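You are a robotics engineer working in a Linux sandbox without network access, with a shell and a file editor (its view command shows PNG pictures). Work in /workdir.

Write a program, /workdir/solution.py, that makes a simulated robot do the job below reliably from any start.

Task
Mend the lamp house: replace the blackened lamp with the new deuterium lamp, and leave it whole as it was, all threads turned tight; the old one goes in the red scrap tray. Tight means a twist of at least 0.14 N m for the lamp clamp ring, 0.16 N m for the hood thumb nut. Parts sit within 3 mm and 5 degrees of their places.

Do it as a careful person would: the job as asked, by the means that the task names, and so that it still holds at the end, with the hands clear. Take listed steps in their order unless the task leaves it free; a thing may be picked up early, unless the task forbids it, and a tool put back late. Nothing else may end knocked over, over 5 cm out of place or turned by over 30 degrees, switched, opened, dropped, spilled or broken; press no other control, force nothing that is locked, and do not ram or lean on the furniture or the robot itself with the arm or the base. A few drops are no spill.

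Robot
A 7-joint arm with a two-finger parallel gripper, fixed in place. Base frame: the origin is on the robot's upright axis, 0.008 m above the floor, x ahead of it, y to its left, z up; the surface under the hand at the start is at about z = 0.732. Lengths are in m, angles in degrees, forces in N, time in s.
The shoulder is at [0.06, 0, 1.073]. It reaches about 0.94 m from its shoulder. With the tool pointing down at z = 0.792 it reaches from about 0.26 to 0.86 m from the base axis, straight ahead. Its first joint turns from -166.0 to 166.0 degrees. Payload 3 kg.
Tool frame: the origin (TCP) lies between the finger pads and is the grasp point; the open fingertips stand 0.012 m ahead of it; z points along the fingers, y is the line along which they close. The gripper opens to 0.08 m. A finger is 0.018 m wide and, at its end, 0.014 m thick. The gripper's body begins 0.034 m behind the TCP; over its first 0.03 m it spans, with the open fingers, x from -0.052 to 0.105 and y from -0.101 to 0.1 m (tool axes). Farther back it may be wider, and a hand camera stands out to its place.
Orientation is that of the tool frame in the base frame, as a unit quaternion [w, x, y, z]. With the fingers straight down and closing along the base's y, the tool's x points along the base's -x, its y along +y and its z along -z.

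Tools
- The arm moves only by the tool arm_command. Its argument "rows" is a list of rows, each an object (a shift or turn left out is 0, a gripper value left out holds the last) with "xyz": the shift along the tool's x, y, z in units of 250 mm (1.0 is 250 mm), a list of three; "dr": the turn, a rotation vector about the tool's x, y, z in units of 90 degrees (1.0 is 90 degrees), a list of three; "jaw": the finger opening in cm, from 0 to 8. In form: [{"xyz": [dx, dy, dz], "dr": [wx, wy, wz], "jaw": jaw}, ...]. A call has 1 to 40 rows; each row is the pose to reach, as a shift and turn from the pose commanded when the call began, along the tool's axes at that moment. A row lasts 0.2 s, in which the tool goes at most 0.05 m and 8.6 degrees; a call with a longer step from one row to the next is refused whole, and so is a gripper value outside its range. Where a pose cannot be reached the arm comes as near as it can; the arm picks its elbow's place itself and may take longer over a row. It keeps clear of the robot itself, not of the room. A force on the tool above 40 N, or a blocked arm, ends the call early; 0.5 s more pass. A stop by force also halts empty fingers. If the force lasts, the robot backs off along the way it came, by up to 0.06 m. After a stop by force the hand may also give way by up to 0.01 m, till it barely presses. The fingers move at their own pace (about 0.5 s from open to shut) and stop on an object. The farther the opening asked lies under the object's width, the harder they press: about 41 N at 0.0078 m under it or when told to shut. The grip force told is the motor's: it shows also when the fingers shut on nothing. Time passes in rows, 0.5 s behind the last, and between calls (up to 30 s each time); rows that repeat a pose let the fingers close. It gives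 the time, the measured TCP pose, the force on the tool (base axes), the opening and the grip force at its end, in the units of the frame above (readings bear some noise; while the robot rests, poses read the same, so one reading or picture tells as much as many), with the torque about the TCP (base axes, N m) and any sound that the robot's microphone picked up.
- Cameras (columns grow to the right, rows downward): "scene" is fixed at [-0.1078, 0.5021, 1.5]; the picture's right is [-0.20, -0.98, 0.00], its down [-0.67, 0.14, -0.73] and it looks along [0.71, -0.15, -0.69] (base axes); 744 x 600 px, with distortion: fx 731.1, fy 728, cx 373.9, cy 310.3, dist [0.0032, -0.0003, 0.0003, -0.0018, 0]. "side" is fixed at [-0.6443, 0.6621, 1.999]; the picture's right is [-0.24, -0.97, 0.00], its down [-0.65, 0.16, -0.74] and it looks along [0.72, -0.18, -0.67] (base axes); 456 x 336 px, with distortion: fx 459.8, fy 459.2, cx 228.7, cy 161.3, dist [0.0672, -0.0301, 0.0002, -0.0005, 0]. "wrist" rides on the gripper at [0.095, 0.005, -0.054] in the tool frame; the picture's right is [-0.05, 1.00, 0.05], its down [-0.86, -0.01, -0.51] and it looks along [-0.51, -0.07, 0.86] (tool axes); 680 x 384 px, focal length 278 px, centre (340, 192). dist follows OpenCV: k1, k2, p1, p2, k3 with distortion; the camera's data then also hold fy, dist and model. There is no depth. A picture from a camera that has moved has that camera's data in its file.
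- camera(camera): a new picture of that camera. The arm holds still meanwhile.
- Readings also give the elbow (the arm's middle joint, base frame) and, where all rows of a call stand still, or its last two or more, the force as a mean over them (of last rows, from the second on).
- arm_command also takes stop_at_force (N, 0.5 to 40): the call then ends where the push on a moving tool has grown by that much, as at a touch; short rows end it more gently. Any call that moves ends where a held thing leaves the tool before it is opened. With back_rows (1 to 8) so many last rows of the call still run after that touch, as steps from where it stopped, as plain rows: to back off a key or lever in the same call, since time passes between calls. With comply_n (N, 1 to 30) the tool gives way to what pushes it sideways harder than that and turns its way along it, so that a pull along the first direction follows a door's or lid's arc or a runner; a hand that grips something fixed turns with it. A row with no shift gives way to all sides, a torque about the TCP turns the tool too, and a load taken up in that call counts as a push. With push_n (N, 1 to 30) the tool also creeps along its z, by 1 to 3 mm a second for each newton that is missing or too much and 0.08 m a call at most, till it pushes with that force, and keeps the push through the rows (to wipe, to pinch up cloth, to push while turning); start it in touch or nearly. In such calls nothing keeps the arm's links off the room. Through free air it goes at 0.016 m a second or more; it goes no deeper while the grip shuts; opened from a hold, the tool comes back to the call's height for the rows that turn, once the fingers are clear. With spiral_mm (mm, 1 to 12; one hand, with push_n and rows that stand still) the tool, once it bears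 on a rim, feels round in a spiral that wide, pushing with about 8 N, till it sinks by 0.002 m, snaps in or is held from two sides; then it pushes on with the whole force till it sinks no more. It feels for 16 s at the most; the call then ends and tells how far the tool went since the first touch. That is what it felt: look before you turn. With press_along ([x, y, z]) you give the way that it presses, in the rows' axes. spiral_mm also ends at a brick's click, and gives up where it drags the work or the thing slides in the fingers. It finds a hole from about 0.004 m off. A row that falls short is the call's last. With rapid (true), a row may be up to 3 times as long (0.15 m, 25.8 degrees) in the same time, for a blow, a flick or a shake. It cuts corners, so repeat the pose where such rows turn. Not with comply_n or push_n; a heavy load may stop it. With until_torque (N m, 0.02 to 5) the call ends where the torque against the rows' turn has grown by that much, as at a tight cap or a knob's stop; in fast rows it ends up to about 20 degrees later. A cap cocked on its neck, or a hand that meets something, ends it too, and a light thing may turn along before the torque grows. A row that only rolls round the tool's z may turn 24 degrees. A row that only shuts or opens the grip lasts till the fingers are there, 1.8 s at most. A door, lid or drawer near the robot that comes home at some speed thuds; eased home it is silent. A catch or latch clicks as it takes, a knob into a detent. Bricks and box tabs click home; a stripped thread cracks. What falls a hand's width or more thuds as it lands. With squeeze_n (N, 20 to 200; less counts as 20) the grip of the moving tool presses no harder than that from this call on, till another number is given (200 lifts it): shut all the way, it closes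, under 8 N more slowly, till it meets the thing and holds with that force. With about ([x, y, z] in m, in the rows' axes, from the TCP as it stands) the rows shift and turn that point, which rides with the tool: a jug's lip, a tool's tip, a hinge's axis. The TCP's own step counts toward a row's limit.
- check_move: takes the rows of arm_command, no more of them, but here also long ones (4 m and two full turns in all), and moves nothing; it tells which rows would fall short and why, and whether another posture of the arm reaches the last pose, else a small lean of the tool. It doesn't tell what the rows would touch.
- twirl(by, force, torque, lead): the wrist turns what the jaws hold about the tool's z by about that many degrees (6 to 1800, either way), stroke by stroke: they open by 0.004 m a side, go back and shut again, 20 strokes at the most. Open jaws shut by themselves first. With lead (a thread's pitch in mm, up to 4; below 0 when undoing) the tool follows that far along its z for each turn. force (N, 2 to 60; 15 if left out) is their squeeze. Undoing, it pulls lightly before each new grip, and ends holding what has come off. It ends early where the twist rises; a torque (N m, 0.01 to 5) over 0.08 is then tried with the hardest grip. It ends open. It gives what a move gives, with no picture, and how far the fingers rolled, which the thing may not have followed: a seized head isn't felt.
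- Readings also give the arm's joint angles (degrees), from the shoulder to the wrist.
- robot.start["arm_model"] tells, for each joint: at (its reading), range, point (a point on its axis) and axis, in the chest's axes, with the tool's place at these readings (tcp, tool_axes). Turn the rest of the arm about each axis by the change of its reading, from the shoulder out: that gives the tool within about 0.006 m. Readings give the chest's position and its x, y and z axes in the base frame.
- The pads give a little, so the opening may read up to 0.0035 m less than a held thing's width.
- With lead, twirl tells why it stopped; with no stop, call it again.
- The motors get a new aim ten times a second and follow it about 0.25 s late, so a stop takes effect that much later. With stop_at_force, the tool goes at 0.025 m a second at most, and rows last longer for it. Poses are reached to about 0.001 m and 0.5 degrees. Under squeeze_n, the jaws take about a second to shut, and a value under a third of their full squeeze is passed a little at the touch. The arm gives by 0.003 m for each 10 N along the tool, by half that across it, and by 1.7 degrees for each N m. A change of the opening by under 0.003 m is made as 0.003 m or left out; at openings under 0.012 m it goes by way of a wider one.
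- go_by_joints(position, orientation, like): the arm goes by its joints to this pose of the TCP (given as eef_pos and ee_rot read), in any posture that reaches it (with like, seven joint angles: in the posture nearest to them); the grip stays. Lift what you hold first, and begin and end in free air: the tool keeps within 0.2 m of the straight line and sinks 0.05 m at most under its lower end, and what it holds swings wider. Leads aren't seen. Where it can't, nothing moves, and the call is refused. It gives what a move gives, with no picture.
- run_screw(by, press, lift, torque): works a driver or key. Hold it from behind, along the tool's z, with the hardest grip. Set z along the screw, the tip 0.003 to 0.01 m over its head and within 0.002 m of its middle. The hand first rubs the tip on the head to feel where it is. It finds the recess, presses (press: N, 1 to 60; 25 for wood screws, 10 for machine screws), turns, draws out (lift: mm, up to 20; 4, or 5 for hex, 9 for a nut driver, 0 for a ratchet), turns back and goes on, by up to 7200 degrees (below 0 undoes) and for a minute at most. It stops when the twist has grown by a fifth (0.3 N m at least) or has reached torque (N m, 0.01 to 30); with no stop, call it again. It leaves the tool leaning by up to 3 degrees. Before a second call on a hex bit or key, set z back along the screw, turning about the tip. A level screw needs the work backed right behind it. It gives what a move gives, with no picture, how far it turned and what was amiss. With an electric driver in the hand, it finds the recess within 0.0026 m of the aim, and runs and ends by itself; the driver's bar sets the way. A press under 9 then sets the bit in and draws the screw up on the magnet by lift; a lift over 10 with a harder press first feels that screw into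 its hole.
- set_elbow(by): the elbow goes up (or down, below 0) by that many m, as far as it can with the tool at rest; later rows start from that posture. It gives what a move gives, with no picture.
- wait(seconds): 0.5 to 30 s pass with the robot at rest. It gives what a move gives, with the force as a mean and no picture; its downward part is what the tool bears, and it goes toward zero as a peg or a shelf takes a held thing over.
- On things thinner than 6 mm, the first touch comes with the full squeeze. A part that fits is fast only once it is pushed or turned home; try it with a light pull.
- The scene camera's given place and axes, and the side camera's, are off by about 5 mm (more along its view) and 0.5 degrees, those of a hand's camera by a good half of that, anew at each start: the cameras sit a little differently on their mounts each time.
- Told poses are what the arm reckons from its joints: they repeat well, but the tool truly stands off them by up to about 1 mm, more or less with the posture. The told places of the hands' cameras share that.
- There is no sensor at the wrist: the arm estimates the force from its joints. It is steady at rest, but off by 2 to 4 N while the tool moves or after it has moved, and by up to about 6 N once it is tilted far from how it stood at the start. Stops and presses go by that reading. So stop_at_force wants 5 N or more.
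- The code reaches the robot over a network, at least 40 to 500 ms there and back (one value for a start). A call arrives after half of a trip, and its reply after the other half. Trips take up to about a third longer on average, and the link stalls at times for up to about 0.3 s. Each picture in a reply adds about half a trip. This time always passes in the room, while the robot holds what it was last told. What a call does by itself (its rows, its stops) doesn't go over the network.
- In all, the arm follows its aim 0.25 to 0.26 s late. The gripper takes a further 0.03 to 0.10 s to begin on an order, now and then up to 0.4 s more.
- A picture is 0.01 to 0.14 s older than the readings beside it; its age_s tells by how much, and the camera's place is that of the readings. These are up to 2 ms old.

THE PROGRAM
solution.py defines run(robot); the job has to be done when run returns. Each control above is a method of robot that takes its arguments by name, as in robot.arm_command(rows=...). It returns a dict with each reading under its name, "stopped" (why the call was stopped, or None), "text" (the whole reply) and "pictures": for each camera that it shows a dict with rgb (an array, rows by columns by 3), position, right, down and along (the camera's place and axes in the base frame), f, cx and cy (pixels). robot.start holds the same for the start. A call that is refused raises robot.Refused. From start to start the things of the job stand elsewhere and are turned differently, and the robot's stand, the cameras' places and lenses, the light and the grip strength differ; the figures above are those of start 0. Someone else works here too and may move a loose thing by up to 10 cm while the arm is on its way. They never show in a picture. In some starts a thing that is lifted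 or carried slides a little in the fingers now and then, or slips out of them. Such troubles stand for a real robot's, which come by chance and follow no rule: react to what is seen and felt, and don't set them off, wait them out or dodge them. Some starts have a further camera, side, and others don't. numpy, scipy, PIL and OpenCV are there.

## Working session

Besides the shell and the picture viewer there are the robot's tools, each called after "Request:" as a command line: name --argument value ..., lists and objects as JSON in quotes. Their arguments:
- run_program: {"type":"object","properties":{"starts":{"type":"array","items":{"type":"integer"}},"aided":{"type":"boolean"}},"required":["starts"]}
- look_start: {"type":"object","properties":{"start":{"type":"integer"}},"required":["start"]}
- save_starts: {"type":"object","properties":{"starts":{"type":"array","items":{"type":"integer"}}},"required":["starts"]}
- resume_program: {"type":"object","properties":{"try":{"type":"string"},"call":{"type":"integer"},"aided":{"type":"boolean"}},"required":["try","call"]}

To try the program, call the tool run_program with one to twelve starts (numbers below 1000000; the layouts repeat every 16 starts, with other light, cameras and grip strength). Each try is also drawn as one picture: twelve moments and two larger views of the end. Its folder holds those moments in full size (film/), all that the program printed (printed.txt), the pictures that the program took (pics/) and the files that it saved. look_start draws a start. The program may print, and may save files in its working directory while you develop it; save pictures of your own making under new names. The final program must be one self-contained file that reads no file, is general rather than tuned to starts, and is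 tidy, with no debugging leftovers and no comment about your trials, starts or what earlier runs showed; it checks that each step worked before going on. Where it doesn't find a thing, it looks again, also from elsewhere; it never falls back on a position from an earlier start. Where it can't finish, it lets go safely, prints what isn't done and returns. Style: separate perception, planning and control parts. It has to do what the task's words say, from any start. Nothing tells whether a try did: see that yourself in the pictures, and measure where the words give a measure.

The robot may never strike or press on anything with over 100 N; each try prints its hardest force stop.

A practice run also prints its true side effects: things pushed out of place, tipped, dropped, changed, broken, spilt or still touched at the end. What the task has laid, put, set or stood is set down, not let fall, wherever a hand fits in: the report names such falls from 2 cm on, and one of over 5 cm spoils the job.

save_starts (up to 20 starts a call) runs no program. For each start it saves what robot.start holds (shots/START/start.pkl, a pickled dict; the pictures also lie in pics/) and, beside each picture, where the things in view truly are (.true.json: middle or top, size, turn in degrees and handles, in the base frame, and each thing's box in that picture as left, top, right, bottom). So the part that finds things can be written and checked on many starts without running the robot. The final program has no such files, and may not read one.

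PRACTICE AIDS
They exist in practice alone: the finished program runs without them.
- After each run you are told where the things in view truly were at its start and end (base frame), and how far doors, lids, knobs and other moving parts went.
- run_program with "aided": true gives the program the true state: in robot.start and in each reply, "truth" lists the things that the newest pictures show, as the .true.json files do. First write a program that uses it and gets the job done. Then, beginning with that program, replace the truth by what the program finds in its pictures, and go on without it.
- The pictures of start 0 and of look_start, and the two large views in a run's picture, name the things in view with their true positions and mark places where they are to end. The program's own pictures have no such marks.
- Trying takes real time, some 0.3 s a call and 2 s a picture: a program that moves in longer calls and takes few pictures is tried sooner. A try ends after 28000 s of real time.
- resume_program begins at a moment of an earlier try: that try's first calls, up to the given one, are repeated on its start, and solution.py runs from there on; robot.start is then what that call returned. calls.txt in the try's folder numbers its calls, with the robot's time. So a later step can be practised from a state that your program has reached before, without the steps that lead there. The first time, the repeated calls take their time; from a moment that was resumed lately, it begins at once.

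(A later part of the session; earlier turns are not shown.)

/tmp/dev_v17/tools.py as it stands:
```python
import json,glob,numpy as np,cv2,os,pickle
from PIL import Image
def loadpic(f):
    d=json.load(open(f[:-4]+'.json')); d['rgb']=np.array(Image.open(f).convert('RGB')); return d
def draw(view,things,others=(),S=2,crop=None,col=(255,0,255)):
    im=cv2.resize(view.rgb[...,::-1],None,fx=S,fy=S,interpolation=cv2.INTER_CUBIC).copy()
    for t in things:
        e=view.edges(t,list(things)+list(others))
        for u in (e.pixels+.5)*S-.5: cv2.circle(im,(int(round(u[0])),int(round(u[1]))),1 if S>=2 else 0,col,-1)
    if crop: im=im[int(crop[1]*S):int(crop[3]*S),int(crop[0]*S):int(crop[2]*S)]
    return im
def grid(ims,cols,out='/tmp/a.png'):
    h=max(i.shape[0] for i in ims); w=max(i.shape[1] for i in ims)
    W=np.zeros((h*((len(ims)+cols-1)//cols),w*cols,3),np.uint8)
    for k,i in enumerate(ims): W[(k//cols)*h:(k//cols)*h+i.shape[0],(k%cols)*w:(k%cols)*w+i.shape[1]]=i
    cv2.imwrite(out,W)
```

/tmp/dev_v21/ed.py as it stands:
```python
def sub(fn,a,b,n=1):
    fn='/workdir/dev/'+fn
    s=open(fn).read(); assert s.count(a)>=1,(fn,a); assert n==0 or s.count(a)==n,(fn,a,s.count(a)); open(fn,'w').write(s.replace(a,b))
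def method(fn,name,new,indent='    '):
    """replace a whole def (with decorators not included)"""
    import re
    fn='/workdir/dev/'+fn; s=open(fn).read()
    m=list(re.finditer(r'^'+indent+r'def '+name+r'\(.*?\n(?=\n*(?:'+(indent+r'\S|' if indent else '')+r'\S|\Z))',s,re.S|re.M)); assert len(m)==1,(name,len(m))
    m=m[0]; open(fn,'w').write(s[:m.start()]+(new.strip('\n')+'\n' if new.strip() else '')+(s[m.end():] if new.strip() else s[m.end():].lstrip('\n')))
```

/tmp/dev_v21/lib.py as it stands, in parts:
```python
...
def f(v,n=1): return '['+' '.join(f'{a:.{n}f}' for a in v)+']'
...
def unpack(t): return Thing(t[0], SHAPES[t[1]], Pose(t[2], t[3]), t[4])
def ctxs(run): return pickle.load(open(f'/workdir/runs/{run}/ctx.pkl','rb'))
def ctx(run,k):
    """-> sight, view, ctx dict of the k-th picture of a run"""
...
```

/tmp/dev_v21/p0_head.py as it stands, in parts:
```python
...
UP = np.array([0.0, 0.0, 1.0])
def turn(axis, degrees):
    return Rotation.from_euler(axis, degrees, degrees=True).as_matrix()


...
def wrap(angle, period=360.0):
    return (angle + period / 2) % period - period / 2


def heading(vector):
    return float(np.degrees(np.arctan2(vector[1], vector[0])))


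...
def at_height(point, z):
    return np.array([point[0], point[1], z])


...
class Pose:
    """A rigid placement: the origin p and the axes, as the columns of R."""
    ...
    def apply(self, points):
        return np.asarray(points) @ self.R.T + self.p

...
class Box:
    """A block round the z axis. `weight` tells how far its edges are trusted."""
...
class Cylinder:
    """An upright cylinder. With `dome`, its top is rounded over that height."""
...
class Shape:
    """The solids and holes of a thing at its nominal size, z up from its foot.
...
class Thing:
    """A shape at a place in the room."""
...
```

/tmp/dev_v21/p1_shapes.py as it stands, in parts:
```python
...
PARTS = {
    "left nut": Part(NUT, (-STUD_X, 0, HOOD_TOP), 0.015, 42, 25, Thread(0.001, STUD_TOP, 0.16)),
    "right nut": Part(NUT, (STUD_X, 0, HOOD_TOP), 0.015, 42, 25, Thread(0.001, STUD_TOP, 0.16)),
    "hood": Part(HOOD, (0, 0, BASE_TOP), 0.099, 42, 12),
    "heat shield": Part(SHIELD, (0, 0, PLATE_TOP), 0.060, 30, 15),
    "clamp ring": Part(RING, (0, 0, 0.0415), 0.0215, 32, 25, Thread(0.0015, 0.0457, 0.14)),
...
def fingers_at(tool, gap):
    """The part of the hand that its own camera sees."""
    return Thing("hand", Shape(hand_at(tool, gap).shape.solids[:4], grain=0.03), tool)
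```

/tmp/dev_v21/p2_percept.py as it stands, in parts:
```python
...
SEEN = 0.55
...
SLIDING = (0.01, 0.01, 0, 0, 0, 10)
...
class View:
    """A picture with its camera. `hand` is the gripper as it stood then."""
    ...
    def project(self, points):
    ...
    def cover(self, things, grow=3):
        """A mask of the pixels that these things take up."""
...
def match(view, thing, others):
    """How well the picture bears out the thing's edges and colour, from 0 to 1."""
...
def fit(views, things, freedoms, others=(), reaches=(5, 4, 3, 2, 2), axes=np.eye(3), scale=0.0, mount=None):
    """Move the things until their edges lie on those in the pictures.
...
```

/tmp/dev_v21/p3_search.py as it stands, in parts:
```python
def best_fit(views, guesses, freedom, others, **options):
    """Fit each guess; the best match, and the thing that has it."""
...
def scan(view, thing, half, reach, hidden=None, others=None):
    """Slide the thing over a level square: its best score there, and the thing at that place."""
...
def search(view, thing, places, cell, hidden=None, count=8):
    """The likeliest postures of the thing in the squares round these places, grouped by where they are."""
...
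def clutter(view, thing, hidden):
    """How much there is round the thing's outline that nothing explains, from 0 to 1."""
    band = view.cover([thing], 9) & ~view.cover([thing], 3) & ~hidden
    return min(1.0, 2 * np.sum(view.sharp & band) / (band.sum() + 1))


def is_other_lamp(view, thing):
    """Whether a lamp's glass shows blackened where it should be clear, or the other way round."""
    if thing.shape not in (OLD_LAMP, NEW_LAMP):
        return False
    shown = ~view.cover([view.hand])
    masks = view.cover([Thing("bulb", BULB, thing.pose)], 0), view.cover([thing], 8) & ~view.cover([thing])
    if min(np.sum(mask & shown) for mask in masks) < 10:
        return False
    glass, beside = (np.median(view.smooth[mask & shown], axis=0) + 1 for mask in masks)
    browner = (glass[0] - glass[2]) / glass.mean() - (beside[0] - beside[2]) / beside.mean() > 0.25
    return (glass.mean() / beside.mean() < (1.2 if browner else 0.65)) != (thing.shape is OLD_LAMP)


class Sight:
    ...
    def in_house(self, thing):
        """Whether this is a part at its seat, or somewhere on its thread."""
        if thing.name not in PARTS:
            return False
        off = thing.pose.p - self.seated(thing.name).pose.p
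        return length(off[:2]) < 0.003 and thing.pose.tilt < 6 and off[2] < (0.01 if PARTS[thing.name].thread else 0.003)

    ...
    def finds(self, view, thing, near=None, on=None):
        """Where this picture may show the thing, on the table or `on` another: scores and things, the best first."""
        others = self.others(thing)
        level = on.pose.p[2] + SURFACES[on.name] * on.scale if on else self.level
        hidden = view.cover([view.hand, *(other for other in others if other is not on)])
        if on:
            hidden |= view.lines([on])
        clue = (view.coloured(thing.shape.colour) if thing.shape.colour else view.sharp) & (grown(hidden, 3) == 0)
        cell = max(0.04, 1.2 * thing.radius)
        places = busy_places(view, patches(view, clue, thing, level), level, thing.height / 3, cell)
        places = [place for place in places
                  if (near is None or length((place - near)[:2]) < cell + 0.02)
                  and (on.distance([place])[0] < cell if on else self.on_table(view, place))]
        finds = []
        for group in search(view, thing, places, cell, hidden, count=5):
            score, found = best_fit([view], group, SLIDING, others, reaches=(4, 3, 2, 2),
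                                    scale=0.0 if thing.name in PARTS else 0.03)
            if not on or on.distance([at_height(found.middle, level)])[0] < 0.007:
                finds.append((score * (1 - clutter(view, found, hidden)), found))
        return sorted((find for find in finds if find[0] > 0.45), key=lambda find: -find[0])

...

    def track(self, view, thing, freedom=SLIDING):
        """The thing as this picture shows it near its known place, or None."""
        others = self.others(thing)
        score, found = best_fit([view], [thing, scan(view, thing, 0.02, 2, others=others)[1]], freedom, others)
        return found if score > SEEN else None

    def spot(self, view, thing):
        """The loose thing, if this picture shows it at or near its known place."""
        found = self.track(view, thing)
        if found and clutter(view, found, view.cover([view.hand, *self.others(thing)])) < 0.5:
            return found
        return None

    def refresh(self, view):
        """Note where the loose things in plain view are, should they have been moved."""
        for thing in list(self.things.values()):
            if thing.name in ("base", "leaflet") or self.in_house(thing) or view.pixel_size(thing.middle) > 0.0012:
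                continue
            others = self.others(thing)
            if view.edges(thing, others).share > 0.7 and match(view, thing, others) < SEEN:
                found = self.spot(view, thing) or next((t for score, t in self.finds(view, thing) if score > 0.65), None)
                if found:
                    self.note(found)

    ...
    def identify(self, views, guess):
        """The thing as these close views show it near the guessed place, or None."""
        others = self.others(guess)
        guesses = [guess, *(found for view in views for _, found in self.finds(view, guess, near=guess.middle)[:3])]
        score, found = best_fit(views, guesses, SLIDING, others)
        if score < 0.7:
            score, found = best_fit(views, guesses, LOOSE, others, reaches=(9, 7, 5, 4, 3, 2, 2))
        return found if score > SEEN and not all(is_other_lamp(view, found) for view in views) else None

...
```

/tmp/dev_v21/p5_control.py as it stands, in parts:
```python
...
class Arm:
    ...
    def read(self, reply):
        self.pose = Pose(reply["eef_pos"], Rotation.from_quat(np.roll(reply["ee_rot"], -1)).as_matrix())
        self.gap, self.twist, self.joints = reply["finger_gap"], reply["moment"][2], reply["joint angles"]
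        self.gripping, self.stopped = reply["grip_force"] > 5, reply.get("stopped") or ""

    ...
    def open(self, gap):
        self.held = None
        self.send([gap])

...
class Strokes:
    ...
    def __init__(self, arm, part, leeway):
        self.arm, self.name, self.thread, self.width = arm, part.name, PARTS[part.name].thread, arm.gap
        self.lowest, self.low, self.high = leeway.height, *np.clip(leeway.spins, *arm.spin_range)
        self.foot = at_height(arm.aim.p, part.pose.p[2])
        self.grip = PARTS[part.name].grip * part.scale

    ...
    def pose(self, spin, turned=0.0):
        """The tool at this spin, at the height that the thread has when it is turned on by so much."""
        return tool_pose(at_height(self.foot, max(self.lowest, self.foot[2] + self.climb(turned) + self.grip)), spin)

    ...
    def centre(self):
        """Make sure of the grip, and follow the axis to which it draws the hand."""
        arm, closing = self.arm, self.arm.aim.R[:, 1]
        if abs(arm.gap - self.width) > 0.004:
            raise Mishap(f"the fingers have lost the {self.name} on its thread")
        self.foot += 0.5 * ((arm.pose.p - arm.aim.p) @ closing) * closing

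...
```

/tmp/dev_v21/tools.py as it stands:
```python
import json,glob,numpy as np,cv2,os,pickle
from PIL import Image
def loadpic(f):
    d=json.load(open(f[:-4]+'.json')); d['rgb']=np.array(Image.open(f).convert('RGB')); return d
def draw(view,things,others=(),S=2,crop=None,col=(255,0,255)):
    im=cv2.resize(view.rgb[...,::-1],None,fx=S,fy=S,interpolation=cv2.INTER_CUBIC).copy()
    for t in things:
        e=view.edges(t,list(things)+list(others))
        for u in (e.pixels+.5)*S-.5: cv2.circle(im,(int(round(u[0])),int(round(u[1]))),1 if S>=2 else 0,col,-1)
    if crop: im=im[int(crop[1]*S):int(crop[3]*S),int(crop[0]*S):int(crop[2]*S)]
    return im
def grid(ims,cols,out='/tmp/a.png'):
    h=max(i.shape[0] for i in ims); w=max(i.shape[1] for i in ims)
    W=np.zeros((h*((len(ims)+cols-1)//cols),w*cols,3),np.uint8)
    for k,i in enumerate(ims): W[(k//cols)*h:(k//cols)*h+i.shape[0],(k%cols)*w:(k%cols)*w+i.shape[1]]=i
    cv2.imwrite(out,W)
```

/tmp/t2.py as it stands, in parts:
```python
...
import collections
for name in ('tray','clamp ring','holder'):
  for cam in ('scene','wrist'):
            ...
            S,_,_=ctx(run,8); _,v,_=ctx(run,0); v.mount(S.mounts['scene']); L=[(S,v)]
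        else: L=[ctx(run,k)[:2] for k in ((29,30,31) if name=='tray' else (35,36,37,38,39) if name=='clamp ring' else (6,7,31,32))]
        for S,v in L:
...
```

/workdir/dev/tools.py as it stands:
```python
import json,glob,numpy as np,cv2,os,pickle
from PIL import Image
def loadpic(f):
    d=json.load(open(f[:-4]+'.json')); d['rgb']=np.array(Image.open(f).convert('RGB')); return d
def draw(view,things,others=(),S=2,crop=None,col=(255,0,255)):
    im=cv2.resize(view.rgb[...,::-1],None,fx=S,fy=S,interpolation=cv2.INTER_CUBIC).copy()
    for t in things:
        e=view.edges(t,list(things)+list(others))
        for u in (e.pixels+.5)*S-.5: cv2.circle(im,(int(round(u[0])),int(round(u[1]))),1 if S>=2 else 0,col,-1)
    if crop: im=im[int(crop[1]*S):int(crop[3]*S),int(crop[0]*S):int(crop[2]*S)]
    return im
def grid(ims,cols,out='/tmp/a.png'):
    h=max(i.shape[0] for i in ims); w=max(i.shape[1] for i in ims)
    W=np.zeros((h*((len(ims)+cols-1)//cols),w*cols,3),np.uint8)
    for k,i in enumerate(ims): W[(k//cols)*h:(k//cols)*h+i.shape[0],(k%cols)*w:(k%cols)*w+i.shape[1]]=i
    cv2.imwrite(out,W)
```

```bash
cd /workdir && sed -i "s/else (6,7,31,32))\]/else (6,7,31,32)) if k<len(C)]/; s/for name in ('tray',/for name in (/" /tmp/t2.py && python3 /tmp/t2.py; cat > /tmp/e.py <<'E'
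exec(open('/workdir/dev/ed.py').read())
P3='/workdir/dev/p3_search.py'; P5='/workdir/dev/p5_control.py'
sub(P3,'''def is_other_lamp(view, thing):''','''def size_doubt(thing):
    """How far the thing's size may be off. That of the parts is known from the house."""
    return 0.0 if thing.name in PARTS else 0.03


def is_other_lamp(view, thing):''')
sub(P3,'''reaches=(4, 3, 2, 2),
                                    scale=0.0 if thing.name in PARTS else 0.03)''','''reaches=(4, 3, 2, 2), scale=size_doubt(thing))''')
sub(P3,'''    def track(self, view, thing, freedom=SLIDING):
        """The thing as this picture shows it near its known place, or None."""
        others = self.others(thing)
        score, found = best_fit([view], [thing, scan(view, thing, 0.02, 2, others=others)[1]], freedom, others)
        return found if score > SEEN else None

    def spot(self, view, thing):
        """The loose thing, if this picture shows it at or near its known place."""
        found = self.track(view, thing)
        if found and clutter(view, found, view.cover([view.hand, *self.others(thing)])) < 0.5:
            return found
        return None
''','''    def track(self, view, thing):
        """The loose thing, if this picture shows it at or near its known place."""
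        others = self.others(thing)
        guesses = [thing, scan(view, thing, 0.02, 2, others=others)[1]]
        score, found = best_fit([view], guesses, SLIDING, others, reaches=(6, 5, 4, 3, 2, 2), scale=size_doubt(thing))
        return found if score > SEEN and clutter(view, found, view.cover([view.hand, *others])) < 0.5 else None
''')
s=open(P3).read().replace('self.spot(view, thing)','self.track(view, thing)'); open(P3,'w').write(s)
sub(P3,'''        score, found = best_fit(views, guesses, SLIDING, others)
        if score < 0.7:''','''        score, found = best_fit(views, guesses, SLIDING, others, scale=size_doubt(guess))
        if score < 0.7:''')
sub(P5,'''        self.foot = at_height(arm.aim.p, part.pose.p[2])
''','''        self.origin, self.foot = arm.aim.p, at_height(arm.aim.p, part.pose.p[2])
''')
sub(P5,'''"""Make sure of the grip, and follow the axis to which it draws the hand."""''','''"""Make sure of the grip, and follow the axis to which it draws the hand, without walking the house along."""''')
sub(P5,'''        self.foot += 0.5 * ((arm.pose.p - arm.aim.p) @ closing) * closing''','''        self.foot += (0.5 * (arm.pose.p - arm.aim.p) - 0.1 * (self.foot - self.origin)) @ closing * closing''')
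E
python3 /tmp/e.py; grep -n "spot(" dev/p*.py dev/debug.py
```

```text
clamp ring wrist 24 hue [-7.0 -2.7 1.1 5.8 11.7] sat [0.37 0.45 0.51 0.59 0.61] share [0.53 0.70 0.86]
holder scene 35 hue [-9.3 -4.5 1.3 7.2 9.9] sat [0.57 0.60 0.65 0.71 0.72] share [0.77 0.83 0.91]
holder wrist 35 hue [-13.4 -2.1 2.1 6.0 9.3] sat [0.56 0.58 0.65 0.69 0.72] share [0.75 0.79 0.86]
dev/p3_search.py:267:    def spot(self, view, thing):
dev/p3_search.py:281:                found = self.spot(view, thing) or next((t for score, t in self.finds(view, thing) if score > 0.65), None)
dev/p3_search.py:296:            found = self.spot(view, thing)Traceback (most recent call last):
  File "/tmp/e.py", line 3, in <module>
    sub(P3,'''def is_other_lamp(view, thing):''','''def size_doubt(thing):
    ~~~^^^^^^^^^^^^^^^^^^^^^^^^^^^^^^^^^^^^^^^^^^^^^^^^^^^^^^^^^^^^^^^^^^^
        """How far the thing's size may be off. That of the parts is known from the house."""
        ^^^^^^^^^^^^^^^^^^^^^^^^^^^^^^^^^^^^^^^^^^^^^^^^^^^^^^^^^^^^^^^^^^^^^^^^^^^^^^^^^^^^^
    ...<2 lines>...
    
    
    def is_other_lamp(view, thing):''')
    ^^^^^^^^^^^^^^^^^^^^^^^^^^^^^^^^^^^
  File "<string>", line 3, in sub
FileNotFoundError: [Errno 2] No such file or directory: '/workdir/dev//workdir/dev/p3_search.py'
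```

```bash
cd /workdir && sed -i "s#P3='/workdir/dev/p3_search.py'; P5='/workdir/dev/p5_control.py'#import os; os.chdir('/workdir/dev'); P3='p3_search.py'; P5='p5_control.py'#" /tmp/e.py && python3 /tmp/e.py; grep -n "spot(" dev/p*.py dev/debug.py; awk 'length>120{print FILENAME": "FNR": "length}' dev/p[0-9]_*.py; cat dev/plan_test.py
```

```text
dev/p1_shapes.py: 21: 122
dev/p3_search.py: 142: 121
dev/p3_search.py: 279: 122
dev/p3_search.py: 300: 121
dev/p5_control.py: 192: 121
exec(open('/workdir/dev/lib.py').read())
def world(fn):
    d=pickle.load(open(fn,'rb'))
    arm=Arm.__new__(Arm); arm.pose=arm.aim=Pose(*d['aim']); arm.gap=.08; arm.held=None
    S=Sight.__new__(Sight); S.arm=arm; S.level=d['level']; S.table=np.array(d['table']); S.things={t[0]:unpack(t) for t in d['things']}; S.lost={}
    J=Job.__new__(Job); J.arm=arm; J.sight=S; J.plan=Planner(S,arm); return J
def D(t): return 'None' if t is None else f"s{spin_of(t):.0f}/t{tilt_of(t):.0f}/r{outreach(t.p):.2f}"
def pick(J,name,target=None):
    th=J.sight.things[name]; tool=J.plan.grasp(th,target)
    if not tool: return None
    J.arm.pose=J.arm.aim=tool; J.arm.held=gripped(th,tool); J.arm.gap=width_of(th,tool); del J.sight.things[name]; return tool
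def park(J):
    tool=J.plan.parking(J.arm.held)
    if not tool: return None
    J.arm.pose=J.arm.aim=tool; J.sight.note(J.arm.load.settled(J.sight.level)); J.arm.held=None; J.arm.gap=.08; return tool
def fetch(J,name,target):
    out=[]
    for _ in range(7):
        t=pick(J,name,target); out.append('g:'+D(t))
        if not t: return False,out
        p=J.plan.placing(J.arm.held,target)
        if p: out.append('P:'+D(p)); J.arm.pose=J.arm.aim=p; J.sight.note(J.arm.load); J.arm.held=None; return True,out
        t=park(J); out.append('k:'+D(t))
        if not t: return False,out
    return False,out
def latest(i):
    best={}
    for fn in sorted(glob.glob(f'/workdir/runs/*/state{i}.pkl')): best[int(fn.split('start')[1].split('/')[0])%16]=fn
    return dict(sorted(best.items()))
if __name__=='__main__':
  if sys.argv[1]=='job':
    for lay,fn in latest(1).items():
        J=world(fn); t0=time.time(); o=[]
        for n in ["left nut", "right nut", "hood", "heat shield", "clamp ring"]:
            if PARTS[n].thread: L=J.plan.leeway(J.sight.things[n]); o.append(f"{(L.height-J.sight.seated(n).pose.p[2])*1e3:.1f}{tuple(map(int,L.spins))}")
            a=pick(J,n); b=a and park(J)
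            if not b: o.append(n+' FAIL')
        o.append(fetch(J,'old lamp',J.tray_floor()))
        for n in ['new lamp',"clamp ring","heat shield","hood","right nut","left nut"]:
            r=fetch(J,n,J.entry(n))
            if n=='new lamp' or not r[0] or len(r[1])>2: o.append((n,r))
        print(lay,f'{time.time()-t0:.0f}s',*o)
  if sys.argv[1]=='fall':
    rng=np.random.default_rng(int(sys.argv[2])); L=list(latest(7).items())
    for name in sys.argv[3].split(','):
      name=name.replace('_',' '); res=[]
      for k in range(int(sys.argv[4])):
        lay,fn=L[rng.integers(len(L))]; J=world(fn); S=J.sight; th=S.things.pop(name); t0=time.time()
        while True:
            c=[th.middle,S.things['base'].pose.p][rng.integers(2)]; place=at_height(c+rng.normal(size=3)*.07,S.level)
            R=turn('z',rng.uniform(0,360))@th.shape.rests[rng.integers(len(th.shape.rests))]; t=th.resting(R,place)
            if all(o.distance(t.cloud).min()>0 for o in S.things.values()) and S.things['leaflet'].pose.local(place)[1]<0: break
        S.note(t); d={n:o.distance(t.cloud).min() for n,o in S.things.items() if n!=name}; n=min(d,key=d.get)
        ok,out=fetch(J,name,J.entry(name)); res.append(f"{len(out)//2 if ok else 'X'}")
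        if not ok or len(out)>10: print('  ',name,lay,f"tilt {t.pose.tilt:.0f} near {n} {d[n]*1e3:.0f} r={outreach(place):.2f}",*out,f'{time.time()-t0:.0f}s')
      print(name,*res,flush=True)
```

```bash
cd /workdir && cat > /tmp/t1.py <<'E'
exec(open('/workdir/dev/lib.py').read())
import re
for d in sorted(glob.glob('/workdir/runs/02[12]_*')):
    run=d.split('/')[-1]; k=None; ks=[]
    for l in open(d+'/log.txt'):
        m=re.search(r'PIC (\d+)',l)
        if m: k=int(m[1])
        if re.search('fit track .* tray',l): ks.append(k)
    for k in ks:
        S,v,c=ctx(run,k); t=S.things['tray']; o=S.others(t); g=[t,scan(v,t,.02,2,others=o)[1]]
        a=[best_fit([v],g,SLIDING,o,**kw) for kw in ({},dict(scale=.03),dict(scale=.03,reaches=(6,5,4,3,2,2)))]
        if a[0][0]<.76: print(run,k,*[f'{s:.2f}/{x.scale:.3f}' for s,x in a],'clutter',round(clutter(v,a[1][1],v.cover([v.hand,*o])),2))
E
python3 /tmp/t1.py; nproc; (timeout 500 python3 dev/plan_test.py fall 11 left_nut,clamp_ring 25 > /tmp/f1.txt & timeout 500 python3 dev/plan_test.py fall 12 new_lamp,heat_shield,hood 20 > /tmp/f2.txt & wait); cut -c1-150 /tmp/f1.txt /tmp/f2.txt
```

```text
021_start20 29 0.61/1.039 0.74/1.016 0.78/1.013 clutter 0.0
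021_start22 29 0.76/1.017 0.74/1.021 0.74/1.021 clutter 0.01
021_start23 34 0.65/1.034 0.83/0.993 0.83/0.993 clutter 0.07
021_start24 29 0.62/1.044 0.78/1.007 0.78/1.007 clutter 0.02
021_start24 30 0.59/1.044 0.75/1.022 0.82/1.007 clutter 0.0
021_start27 29 0.67/1.033 0.80/1.006 0.80/1.008 clutter 0.0
021_start34 29 0.58/1.034 0.75/1.010 0.81/0.997 clutter 0.02
021_start34 30 0.57/1.034 0.74/1.011 0.74/1.011 clutter 0.03
021_start7 31 0.62/1.021 0.79/0.995 0.81/0.976 clutter 0.03
021_start7 32 0.68/1.021 0.77/0.995 0.77/0.995 clutter 0.0
022_start105 29 0.72/0.996 0.82/0.970 0.82/0.969 clutter 0.01
022_start111 29 0.60/1.013 0.63/1.006 0.74/0.994 clutter 0.16
022_start114 29 0.71/1.010 0.81/0.990 0.81/0.990 clutter 0.02
022_start127 29 0.59/1.034 0.67/1.018 0.68/1.011 clutter 0.04
022_start96 29 0.71/1.058 0.75/1.052 0.75/1.052 clutter 0.0
022_start98 29 0.75/1.010 0.80/1.003 0.75/1.008 clutter 0.01
2
left nut 3 3 3 3 3 2 3 3 3 3 3 3 3 3 3 3 3 2 3 3 3 3 4 3 2
clamp ring 3 2 3 2 2 3 3 2 3 3 3 3 3 2 3 2 3 2 3 3 4 2 3 3 3
   new lamp 7 tilt 95 near holder 5 r=0.80 g:None 0s
   new lamp 0 tilt 95 near leaflet 5 r=0.75 g:None 0s
   new lamp 13 tilt 95 near leaflet 24 r=0.85 g:None 0s
   new lamp 6 tilt 95 near holder 37 r=0.70 g:s-56/t35/r0.70 k:s89/t30/r0.65 g:s89/t45/r0.65 k:s89/t40/r0.65 g:s89/t45/r0.65 k:s89/t40/r0.65 g:s89/t45
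new lamp 2 X 3 3 2 3 3 3 3 2 4 3 2 3 4 4 X 3 X X
   heat shield 11 tilt 90 near base 19 r=0.59 g:None 0s
   heat shield 12 tilt 90 near leaflet 13 r=0.81 g:None 0s
heat shield 3 3 2 3 3 3 2 3 3 X 2 3 3 X 3 2 3 2 3 3
   hood 8 tilt 90 near right nut 59 r=0.47 g:None 0s
   hood 6 tilt 90 near right nut 170 r=0.45 g:None 0s
hood 3 2 2 2 3 2 2 3 2 2 2 X 2 X 2 3 3 2 2 2
```

```bash
cd /workdir && cat > /tmp/t3.py <<'E'
exec(open('/workdir/dev/lib.py').read())
import re
ims=[]
for d in sorted(glob.glob('/workdir/runs/022_*')):
    run=d.split('/')[-1]; C=ctxs(run)
    k=[i for i,c in enumerate(C) if c['held'] and c['held'][0]=='new lamp'][1]
    S,v,c=ctx(run,k); t=S.arm.load; u=v.project(t.middle)
    tr=[x for x in c['truth'] if 'new deut' in x.get('name','')]
    old=[x for cc in C for x in cc['truth'] if 'blackened' in x.get('name','') and 'turn' in str(x.keys())+'turn'][:1]
    print(run,'tool yaw',round(S.arm.pose.yaw),{k:v for k,v in tr[0].items() if k in('turn','yaw','turn_deg','size')} if tr else None,'base',round(S.things['base'].pose.yaw),'old',{k:v for k,v in old[0].items() if k in('turn','yaw','turn_deg')})
    x0=int(u[0]-45); y0=int(u[1]-45)
    ims.append(draw(v,[],(),2.6,(x0,y0,x0+90,y0+110)))
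print(tr[0].keys())
grid(ims,6)
E
python3 /tmp/t3.py
```

```text
022_start101 tool yaw -179 {'size': [0.034, 0.034, 0.063], 'yaw': -82.0} base -74 old {'yaw': -74.0}
022_start105 tool yaw -103 {'size': [0.035, 0.035, 0.065], 'yaw': 177.0} base -13 old {'yaw': -13.0}
022_start106 tool yaw 175 {'size': [0.033, 0.033, 0.062], 'yaw': 18.0} base -64 old {'yaw': -65.0}
022_start111 tool yaw -97 {'size': [0.032, 0.032, 0.061], 'yaw': -75.0} base -37 old {'yaw': -37.0}
022_start112 tool yaw -164 {'size': [0.034, 0.034, 0.063], 'yaw': -154.0} base -44 old {'yaw': -44.0}
022_start114 tool yaw -126 {'size': [0.034, 0.034, 0.065], 'yaw': 123.0} base -39 old {'yaw': -39.0}
022_start117 tool yaw -179 {'size': [0.034, 0.034, 0.063], 'yaw': -82.0} base -74 old {'yaw': -74.0}
022_start121 tool yaw -88 {'size': [0.035, 0.035, 0.065], 'yaw': 177.0} base -13 old {'yaw': -13.0}
022_start127 tool yaw -97 {'size': [0.032, 0.032, 0.061], 'yaw': -75.0} base -37 old {'yaw': -37.0}
022_start96 tool yaw -164 {'size': [0.034, 0.034, 0.063], 'yaw': -155.0} base -44 old {'yaw': -44.0}
022_start97 tool yaw -156 {'size': [0.034, 0.034, 0.064], 'yaw': 130.0} base -52 old {'yaw': -52.0}
022_start98 tool yaw -125 {'size': [0.034, 0.034, 0.065], 'yaw': 123.0} base -39 old {'yaw': -39.0}
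dict_keys(['name', 'centre', 'size', 'yaw', 'tilt', 'foot_top_z'])
```

View /tmp/a.png

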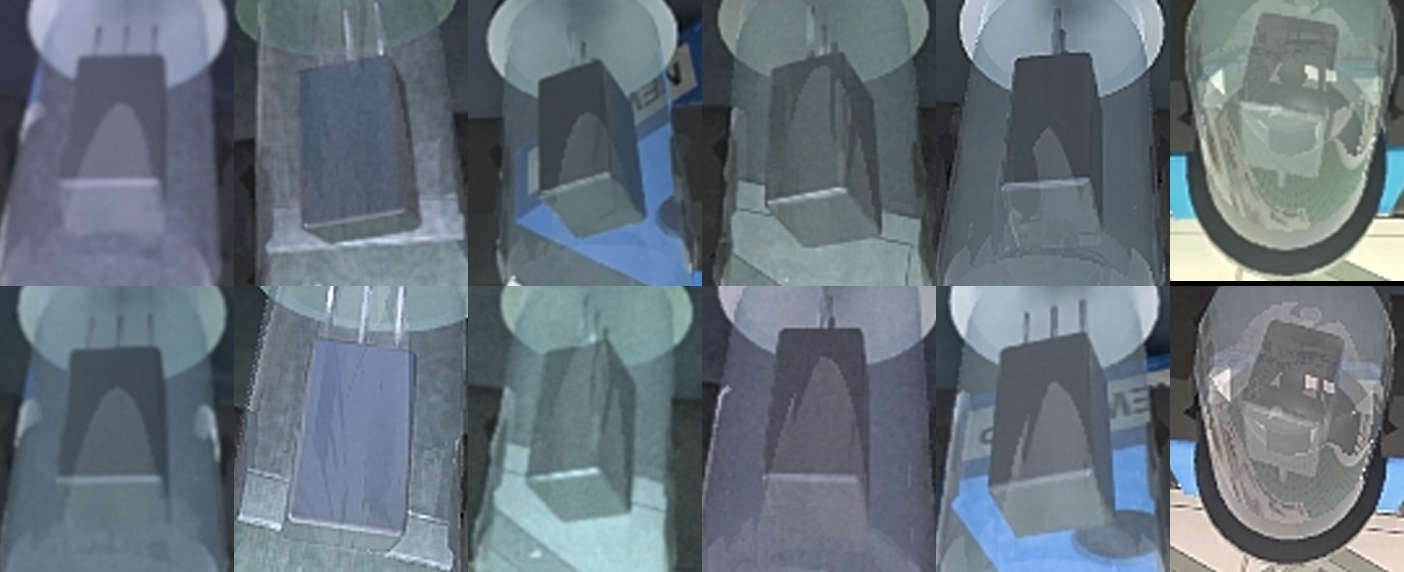

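```bash
cd /workdir && cat > /tmp/t3.py <<'E'
exec(open('/workdir/dev/lib.py').read())
for d in sorted(glob.glob('/workdir/runs/02[12]_*')):
    run=d.split('/')[-1]; C=ctxs(run)
    ks=[i for i,c in enumerate(C) if c['held'] and c['held'][0]=='new lamp']
    def y(c,n='new deut'):
        t=[x for x in c['truth'] if n in x.get('name','') and 'yaw' in x]; return t[0]['yaw'] if t else None
    inh=[round(wrap(y(C[k])-Pose(*C[k]['pose']).yaw)) for k in ks if y(C[k]) is not None]
    sh=[y(c,'shield') for c in C if y(c,'shield') is not None]
    print(run,'before',y(C[ks[0]-1]),y(C[ks[0]]),'in hand',inh[-4:],'then',[y(c) for c in C[ks[-1]:] if y(c) is not None][:7],'shield',sh[:1],sh[-1:])
E
python3 /tmp/t3.py
```

```text
021_start17 before 130.0 130.0 in hand [-58, -58, -58] then [108.0, 108.0, 108.0, 108.0, 108.0, 108.0, 108.0] shield [-52.0] [-53.0]
021_start19 before 99.0 99.0 in hand [-149, -149, -148] then [62.0, 62.0, 62.0, 62.0, 62.0, 62.0, 62.0] shield [-8.0] [-6.0]
021_start20 before -101.0 -101.0 in hand [49, 49, 49] then [-121.0, -121.0, -121.0, -121.0, -121.0, -121.0, -121.0] shield [-31.0] [-29.0]
021_start22 before 1.0 1.0 in hand [157, 157, 157] then [-15.0, -15.0, -15.0, -15.0, -15.0, -15.0, -15.0] shield [-36.0] [-36.0]
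021_start23 before 72.0 72.0 in hand [6, 6, 6, 6] then [3.0, 4.0, 4.0, 4.0, 4.0, 4.0, 4.0] shield [-39.0] [-40.0]
021_start24 before -86.0 -86.0 in hand [87, 87, 87] then [-109.0, -109.0, -109.0, -109.0, -109.0, -109.0, -109.0] shield [-53.0] [-52.0]
021_start27 before 177.0 177.0 in hand [-41, -41, -42] then [125.0, 125.0, 125.0, 125.0, 125.0, 125.0, 125.0] shield [-52.0] [-50.0]
021_start28 before -85.0 -85.0 in hand [73, 73, 72] then [-103.0, -103.0, -103.0, -103.0, -103.0, -103.0, -103.0] shield [-38.0] [-37.0]
021_start29 before -117.0 -117.0 in hand [-10, -11, -11] then [-180.0, 180.0, 180.0, 180.0, 180.0, 180.0, 179.0] shield [-33.0] [-35.0]
021_start30 before -76.0 -76.0 in hand [85, 85, 85] then [-97.0, -97.0, -97.0, -97.0, -97.0, -97.0, -97.0] shield [-41.0] [-38.0]
021_start34 before 123.0 123.0 in hand [169, 172, 172, 172] then [89.0, 89.0, 89.0, 89.0, 89.0, 89.0, 89.0] shield [-39.0] [-4.0]
021_start7 before 72.0 72.0 in hand [7, 5, 5, 5] then [3.0, 3.0, 3.0, 3.0, 3.0, 3.0, 3.0] shield [-39.0] [-39.0]
022_start101 before -82.0 -82.0 in hand [97, 97, 97] then [-116.0, -115.0, -115.0, -115.0, -115.0, -115.0, -116.0] shield [-74.0] [-73.0]
022_start105 before 177.0 177.0 in hand [-80, -80, -80] then [124.0, 124.0, 124.0, 124.0, 124.0, 124.0, 124.0] shield [-13.0] [-13.0]
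022_start106 before 18.0 18.0 in hand [-157, -157, -158] then [-7.0, -7.0, -7.0, -7.0, -7.0, -7.0, -7.0] shield [-65.0] [-64.0]
022_start111 before -75.0 -75.0 in hand [22, 22, 22] then [-42.0, -42.0, -42.0, -42.0, -42.0, -42.0, -42.0] shield [-37.0] [-38.0]
022_start112 before -155.0 -154.0 in hand [10, 10, 10] then [-178.0, -178.0, -178.0, -178.0, -178.0, -178.0, -178.0] shield [-44.0] [-44.0]
022_start114 before 123.0 123.0 in hand [169, 162, 162, 162] then [80.0, 79.0, 79.0, 79.0, 79.0, 79.0, 79.0] shield [-39.0] [-39.0]
022_start117 before -82.0 -82.0 in hand [97, 97, 97] then [-116.0, -116.0, -116.0, -116.0, -116.0, -116.0, -116.0] shield [-74.0] [-73.0]
022_start121 before 177.0 177.0 in hand [-95, -95, -96] then [-146.0, -146.0, -146.0, -146.0, -146.0, -146.0, -146.0] shield [-13.0] [-14.0]
022_start127 before -75.0 -75.0 in hand [22, 22, 23] then [-42.0, -42.0, -42.0, -42.0, -42.0, -42.0, -42.0] shield [-37.0] [-37.0]
022_start96 before -155.0 -155.0 in hand [9, 9, 9] then [-178.0, -178.0, -178.0, -178.0, -178.0, -178.0, -178.0] shield [-44.0] [-43.0]
022_start97 before 130.0 130.0 in hand [-74, -74, -74] then [98.0, 98.0, 98.0, 98.0, 98.0, 98.0, 98.0] shield [-52.0] [-52.0]
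022_start98 before 123.0 123.0 in hand [169, 160, 160, 160] then [79.0, 78.0, 78.0, 78.0, 78.0, 78.0, 78.0] shield [-39.0] [-39.0]
```

```bash
cd /workdir && cat > /tmp/t4.py <<'E'
exec(open('/workdir/dev/lib.py').read())
data=[]
for d in sorted(glob.glob('/workdir/runs/02[12]_*')):
    run=d.split('/')[-1]; C=ctxs(run)
    ks=[i for i,c in enumerate(C) if c['held'] and c['held'][0]=='new lamp']
    S,v,c=ctx(run,ks[-2]); t=S.arm.load
    tr=[x for x in c['truth'] if 'new deut' in x.get('name','')][0]
    if tr['tilt']>3: continue
    data.append((v,Pose(t.pose.p,turn('z',tr['yaw'])),t.scale))
def shape(p): return Shape([Box(p[0],p[1],p[2],p[3],x=p[6],y=p[7]),*[Cylinder(p[5],.015,p[2],x=x*p[4],weight=.5) for x in (-1,0,1)]],period=180,spacing=.001)
def score(p):
    sh=shape(p); return np.mean([match(v,Thing('l',sh,P,s),()) for v,P,s in data])
p=np.array([.0065,.005,.028,.048,.004,.0005,0,0])
for step in (.002,.001,.0005,.0005,.0002,.0002,.0001):
    for i in range(8):
        st=step*(1 if i in(2,3) else .5)
        c=[p+np.eye(8)[i]*st*k for k in (-2,-1,0,1,2)]; c=[q for q in c if q[5]>1e-4]
        p=max(c,key=score)
    print(f(p*1e3,2),round(score(p),3),flush=True)
ims=[]
for v,P,s in data[:12]:
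    t=Thing('l',shape(p),P,s); u=v.project(P.apply(UP*.032)); x0=int(u[0]-45); y0=int(u[1]-45)
    ims.append(draw(v,[t],(),2.6,(x0,y0,x0+90,y0+110),(0,255,0)))
grid(ims,6)
E
python3 /tmp/t4.py
```

```text
[6.50 6.00 26.00 46.00 5.00 0.50 0.00 0.00] 0.665
[6.50 5.50 25.00 45.00 5.00 1.00 0.00 0.00] 0.726
[6.25 5.50 25.00 45.00 4.75 1.00 0.00 0.00] 0.732
[6.25 5.50 25.00 45.00 4.75 1.00 0.00 0.00] 0.732
[6.25 5.50 25.20 45.20 4.65 0.90 0.00 -0.10] 0.737
[6.35 5.40 25.20 45.20 4.65 0.90 0.00 -0.10] 0.739
[6.35 5.40 25.30 45.20 4.75 0.85 0.00 -0.10] 0.74
```

View /tmp/a.png

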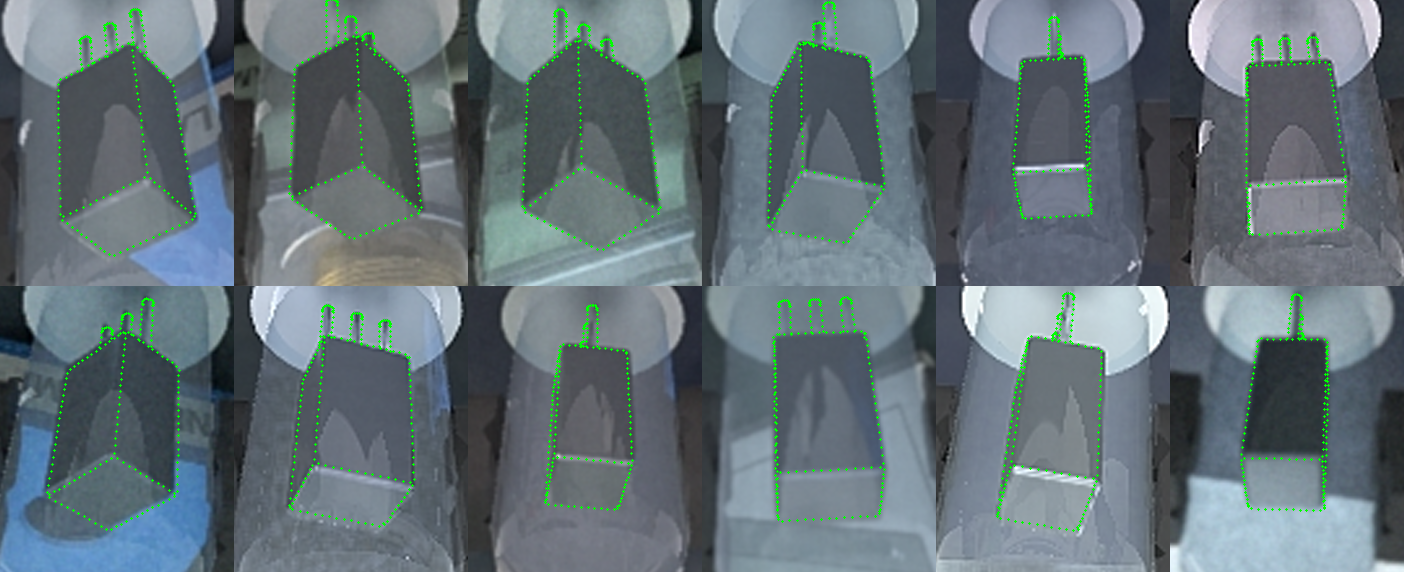

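```bash
cd /workdir && cat > /tmp/t5.py <<'E'
exec(open('/workdir/dev/lib.py').read())
import re
data=[]
for d in sorted(glob.glob('/workdir/runs/02[12]_*')+glob.glob('/workdir/runs/019_*')):
    run=d.split('/')[-1]; C=ctxs(run)
    for name,key in (('new lamp','new deut'),('heat shield','shield')):
        ks=[i for i,c in enumerate(C) if c['held'] and c['held'][0]==name]
        for k in sorted(set(ks)|{k-1 for k in ks}|{k+1 for k in ks[-1:]}):
            if k>=len(C): continue
            S,v,c=ctx(run,k); held=k in ks
            t=S.arm.load if held else S.things.get(name)
            tr=[x for x in c['truth'] if key in x.get('name','')]
            if not t or not tr: continue
            kind='held' if held else 'seat' if S.in_house(t) else 'table'
            if kind=='table': t=S.track(v,t)
            if t: data.append((run,k,name,kind,c['file'],v.pose.p,v.pose.R,(v.hand.pose.p,v.hand.pose.R),c['gap'],(t.pose.p,t.pose.R,t.scale),[x for x in c['things'] if x[0]!=name],tr[0]['yaw'],tr[0]['tilt']))
pickle.dump(data,open('/tmp/marks.pkl','wb')); print(len(data))
E
python3 /tmp/t5.py
cat > /tmp/m0.py <<'E'
exec(open('/workdir/dev/lib.py').read())
def load(name):
    out=[]
    for run,k,n,kind,fn,cp,cR,hand,gap,(p,R,s),others,yaw,tilt in pickle.load(open('/tmp/marks.pkl','rb')):
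        if n!=name or tilt>60: continue
        v=View(loadpic(fn)); v.pose=Pose(cp,cR); v.hand=fingers_at(Pose(*hand),gap)
        out.append((run,k,kind,v,Thing(n,PARTS[n].shape,Pose(p,R),s),[unpack(o) for o in others],yaw,tilt))
    return out
E
cat > /tmp/t6.py <<'E'
exec(open('/tmp/m0.py').read())
D=[d for d in load('new lamp') if d[2]=='held' and d[7]<3][::4]
def shape(p): return Shape([Box(p[0],p[1],p[2],p[3]),*[Cylinder(p[5],p[6],p[2],x=x*p[4],weight=.5) for x in (-1,0,1)]],period=180,spacing=.001)
p=np.array([.00635,.0054,.0253,.0452,.00475,.00085,.017])
for step in (.0004,.0002,.0001):
    T=[best_fit([v],[Thing('new lamp',shape(p),Pose(t.pose.p,turn('z',yaw)),t.scale)],(.001,.001,.001,0,0,.3),())[1] for _,_,_,v,t,o,yaw,_ in D]
    def score(p):
        sh=shape(p); return np.mean([match(d[3],Thing('l',sh,t.pose,t.scale),()) for d,t in zip(D,T)])
    for i in range(7):
        p=max([p+np.eye(7)[i]*step*k for k in (-2,-1,0,1,2)],key=score)
    print(f(p*1e3,2),round(score(p),3),'dz',np.mean([t.pose.p[2]-d[4].pose.p[2] for d,t in zip(D,T)])*1e3,flush=True)
E
python3 /tmp/t6.py
```

```text
555
[6.35 5.40 25.30 45.20 3.95 0.85 17.00] 0.747 dz 0.48890212469899813
[6.35 5.20 25.30 45.40 3.55 1.05 16.80] 0.751 dz 0.5217669633761357
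[6.15 5.30 25.20 45.40 3.35 1.15 16.70] 0.751 dz 0.5730651889823728
```

```bash
cd /workdir && cat > /tmp/t7.py <<'E'
exec(open('/tmp/m0.py').read())
D=load('new lamp')
def shape(p): return Shape([Box(p[0],p[1],p[2],p[3]),*[Cylinder(p[5],p[6],p[2],x=x*p[4],weight=p[7]) for x in (-1,0,1)]],period=180,spacing=.001)
for p in eval(sys.argv[1]):
    sh=shape(np.array(p)*([1e-3]*7+[1])); res={}; t0=time.time()
    for run,k,kind,v,t,o,yaw,tilt in D:
        g=[Thing(t.name,sh,t.pose@Pose(R=turn('z',a)),t.scale) for a in range(-90,90,15)]
        sc,fo=best_fit([v],g,(.0005,.0005,.001,0,0,10),o,axes=t.pose.R,reaches=(4,3,2,2))
        res.setdefault(kind,[]).append((wrap(fo.pose.yaw-yaw,180),sc,run[2:3]+run[9:],k))
    print(p,f'{(time.time()-t0)/len(D):.2f}s')
    for kind,r in res.items():
        e=np.array([x[0] for x in r]); s=np.array([x[1] for x in r]); ok=np.abs(e)<4
        print('  ',kind,len(r),'sd',round(e[ok].std(),2),'mean',round(e[ok].mean(),2),'score',f(np.percentile(s[ok],[0,10,50]),2),'bad',[(round(a),round(b,2),c,d) for a,b,c,d in r if abs(a)>=4][:9],flush=True)
E
(python3 /tmp/t7.py "[(6.5,5,25.5,45.5,4.6,.55,15,.5)]" > /tmp/f1.txt & python3 /tmp/t7.py "[(6.3,5.3,25.5,45.7,4.6,.55,15,.5)]" > /tmp/f2.txt; wait); cat /tmp/f1.txt /tmp/f2.txt
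```

```text
(6.5, 5, 25.5, 45.5, 4.6, 0.55, 15, 0.5) 0.17s
   table 37 sd 1.8 mean 0.21 score [0.61 0.66 0.79] bad [(-4, np.float64(0.61), '918', 42), (4, np.float64(0.72), '122', 31), (4, np.float64(0.63), '2111', 31), (7, np.float64(0.66), '2121', 57)]
   held 116 sd 2.26 mean 0.23 score [0.59 0.66 0.73] bad [(4, np.float64(0.68), '90', 32), (4, np.float64(0.66), '90', 33), (7, np.float64(0.78), '918', 41), (9, np.float64(0.72), '92', 40), (7, np.float64(0.55), '93', 33), (6, np.float64(0.58), '93', 34), (5, np.float64(0.71), '117', 34), (4, np.float64(0.64), '119', 34), (5, np.float64(0.74), '122', 34)]
   seat 35 sd 2.01 mean 0.08 score [0.58 0.67 0.73] bad [(-6, np.float64(0.72), '90', 35), (4, np.float64(0.8), '910', 48), (7, np.float64(0.62), '130', 35), (-86, np.float64(0.66), '134', 44), (4, np.float64(0.78), '2106', 38), (5, np.float64(0.67), '296', 35)]
(6.3, 5.3, 25.5, 45.7, 4.6, 0.55, 15, 0.5) 0.17s
   table 37 sd 1.47 mean 0.07 score [0.62 0.66 0.78] bad []
   held 116 sd 1.9 mean 0.09 score [0.60 0.66 0.75] bad [(-4, np.float64(0.71), '90', 33), (7, np.float64(0.78), '918', 41), (4, np.float64(0.8), '134', 43), (-6, np.float64(0.76), '2112', 34), (9, np.float64(0.81), '2114', 38), (4, np.float64(0.63), '296', 33)]
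   seat 35 sd 1.94 mean 0.43 score [0.63 0.67 0.74] bad [(-6, np.float64(0.68), '120', 35)]
```

```bash
cd /workdir && cat > /tmp/t8.py <<'E'
exec(open('/tmp/m0.py').read())
D=[d for d in load('new lamp') if d[7]<4]
rng=np.random.default_rng(0); off=rng.uniform(-5,5,len(D))
def shape(p): return Shape([Box(p[0],p[1],p[2],p[3]),*[Cylinder(p[5],p[6],p[2],x=x*p[4],weight=p[7]) for x in (-1,0,1)]],period=180,spacing=.001)
def errs(p):
    q=np.array(p[:8])*([1e-3]*7+[1]); sh=shape(q); E=[]
    for (run,k,kind,v,t,o,yaw,tilt),a in zip(D,off):
        g=Thing(t.name,sh,t.pose@Pose(R=turn('z',yaw-t.pose.yaw+a)),t.scale)
        fit([v],[g],[(p[8]/1e3,p[8]/1e3,.001,0,0,10)],(),axes=t.pose.R,reaches=(4,3,2,2,2))
        E.append(wrap(g.pose.yaw-yaw,180))
    return np.array(E)
p=np.array([6.3,5.3,25.5,45.7,4.6,.55,15,.5,.5]); cost=lambda p: np.sqrt(np.mean(errs(p)**2)); c=cost(p); print(c)
steps=np.array([.2,.2,.5,.4,.3,.2,1.5,.45,.35])
for it in range(2):
    for i in range(9):
        for s in (1,-1):
            q=p+np.eye(9)[i]*steps[i]*s
            if q.min()<=0: continue
            cq=cost(q)
            if cq<c-.005: p,c=q,cq; break
    print(f(p,2),c,flush=True)
E=errs(p); rel=[wrap(d[6]-heading(d[3].pose.p-d[4].pose.p),180) for d in D]
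print([(round(r),round(e,1)) for r,e in sorted(zip(rel,E))][::3])
E
time python3 /tmp/t8.py | sed 's/np.float64//g'
```

```text
1.9495667655585853
[6.50 5.50 25.50 45.70 4.90 0.75 15.00 0.95 0.85] 1.2856021771395207
[6.50 5.50 25.50 45.70 4.90 0.75 15.00 1.40 0.85] 1.2518968354626445
[(-87, (-1.0)), (-85, (0.0)), (-83, (-1.8)), (-82, (-0.8)), (-82, (-0.3)), (-77, (0.7)), (-77, (0.2)), (-73, (0.7)), (-72, (0.7)), (-61, (0.0)), (-59, (0.4)), (-59, (-1.1)), (-40, (1.7)), (-37, (1.4)), (-28, (0.9)), (-25, (0.2)), (-24, (0.2)), (-23, (0.6)), (-22, (0.0)), (-19, (-1.2)), (-19, (-0.3)), (-19, (-0.6)), (-18, (0.3)), (-17, (0.0)), (-10, (-0.1)), (-8, (-1.7)), (-7, (0.4)), (-7, (4.1)), (-6, (1.7)), (4, (0.4)), (5, (-0.6)), (6, (-1.2)), (6, (-2.7)), (6, (1.2)), (7, (0.6)), (8, (0.7)), (11, (1.1)), (12, (0.1)), (13, (0.3)), (22, (0.6)), (22, (0.2)), (23, (-0.6)), (23, (-0.4)), (24, (0.5)), (25, (1.8)), (26, (-1.4)), (30, (-1.7)), (30, (-1.9)), (35, (-0.9)), (36, (-1.8)), (47, (-1.4)), (53, (2.8)), (53, (-1.7)), (69, (-1.0)), (69, (0.5)), (72, (-1.7)), (85, (0.3)), (86, (1.6)), (86, (-0.9)), (87, (-1.2)), (87, (-0.7)), (87, (2.0)), (87, (-1.4))]
real	0m46.274s
user	0m45.284s
sys	0m1.136s
```

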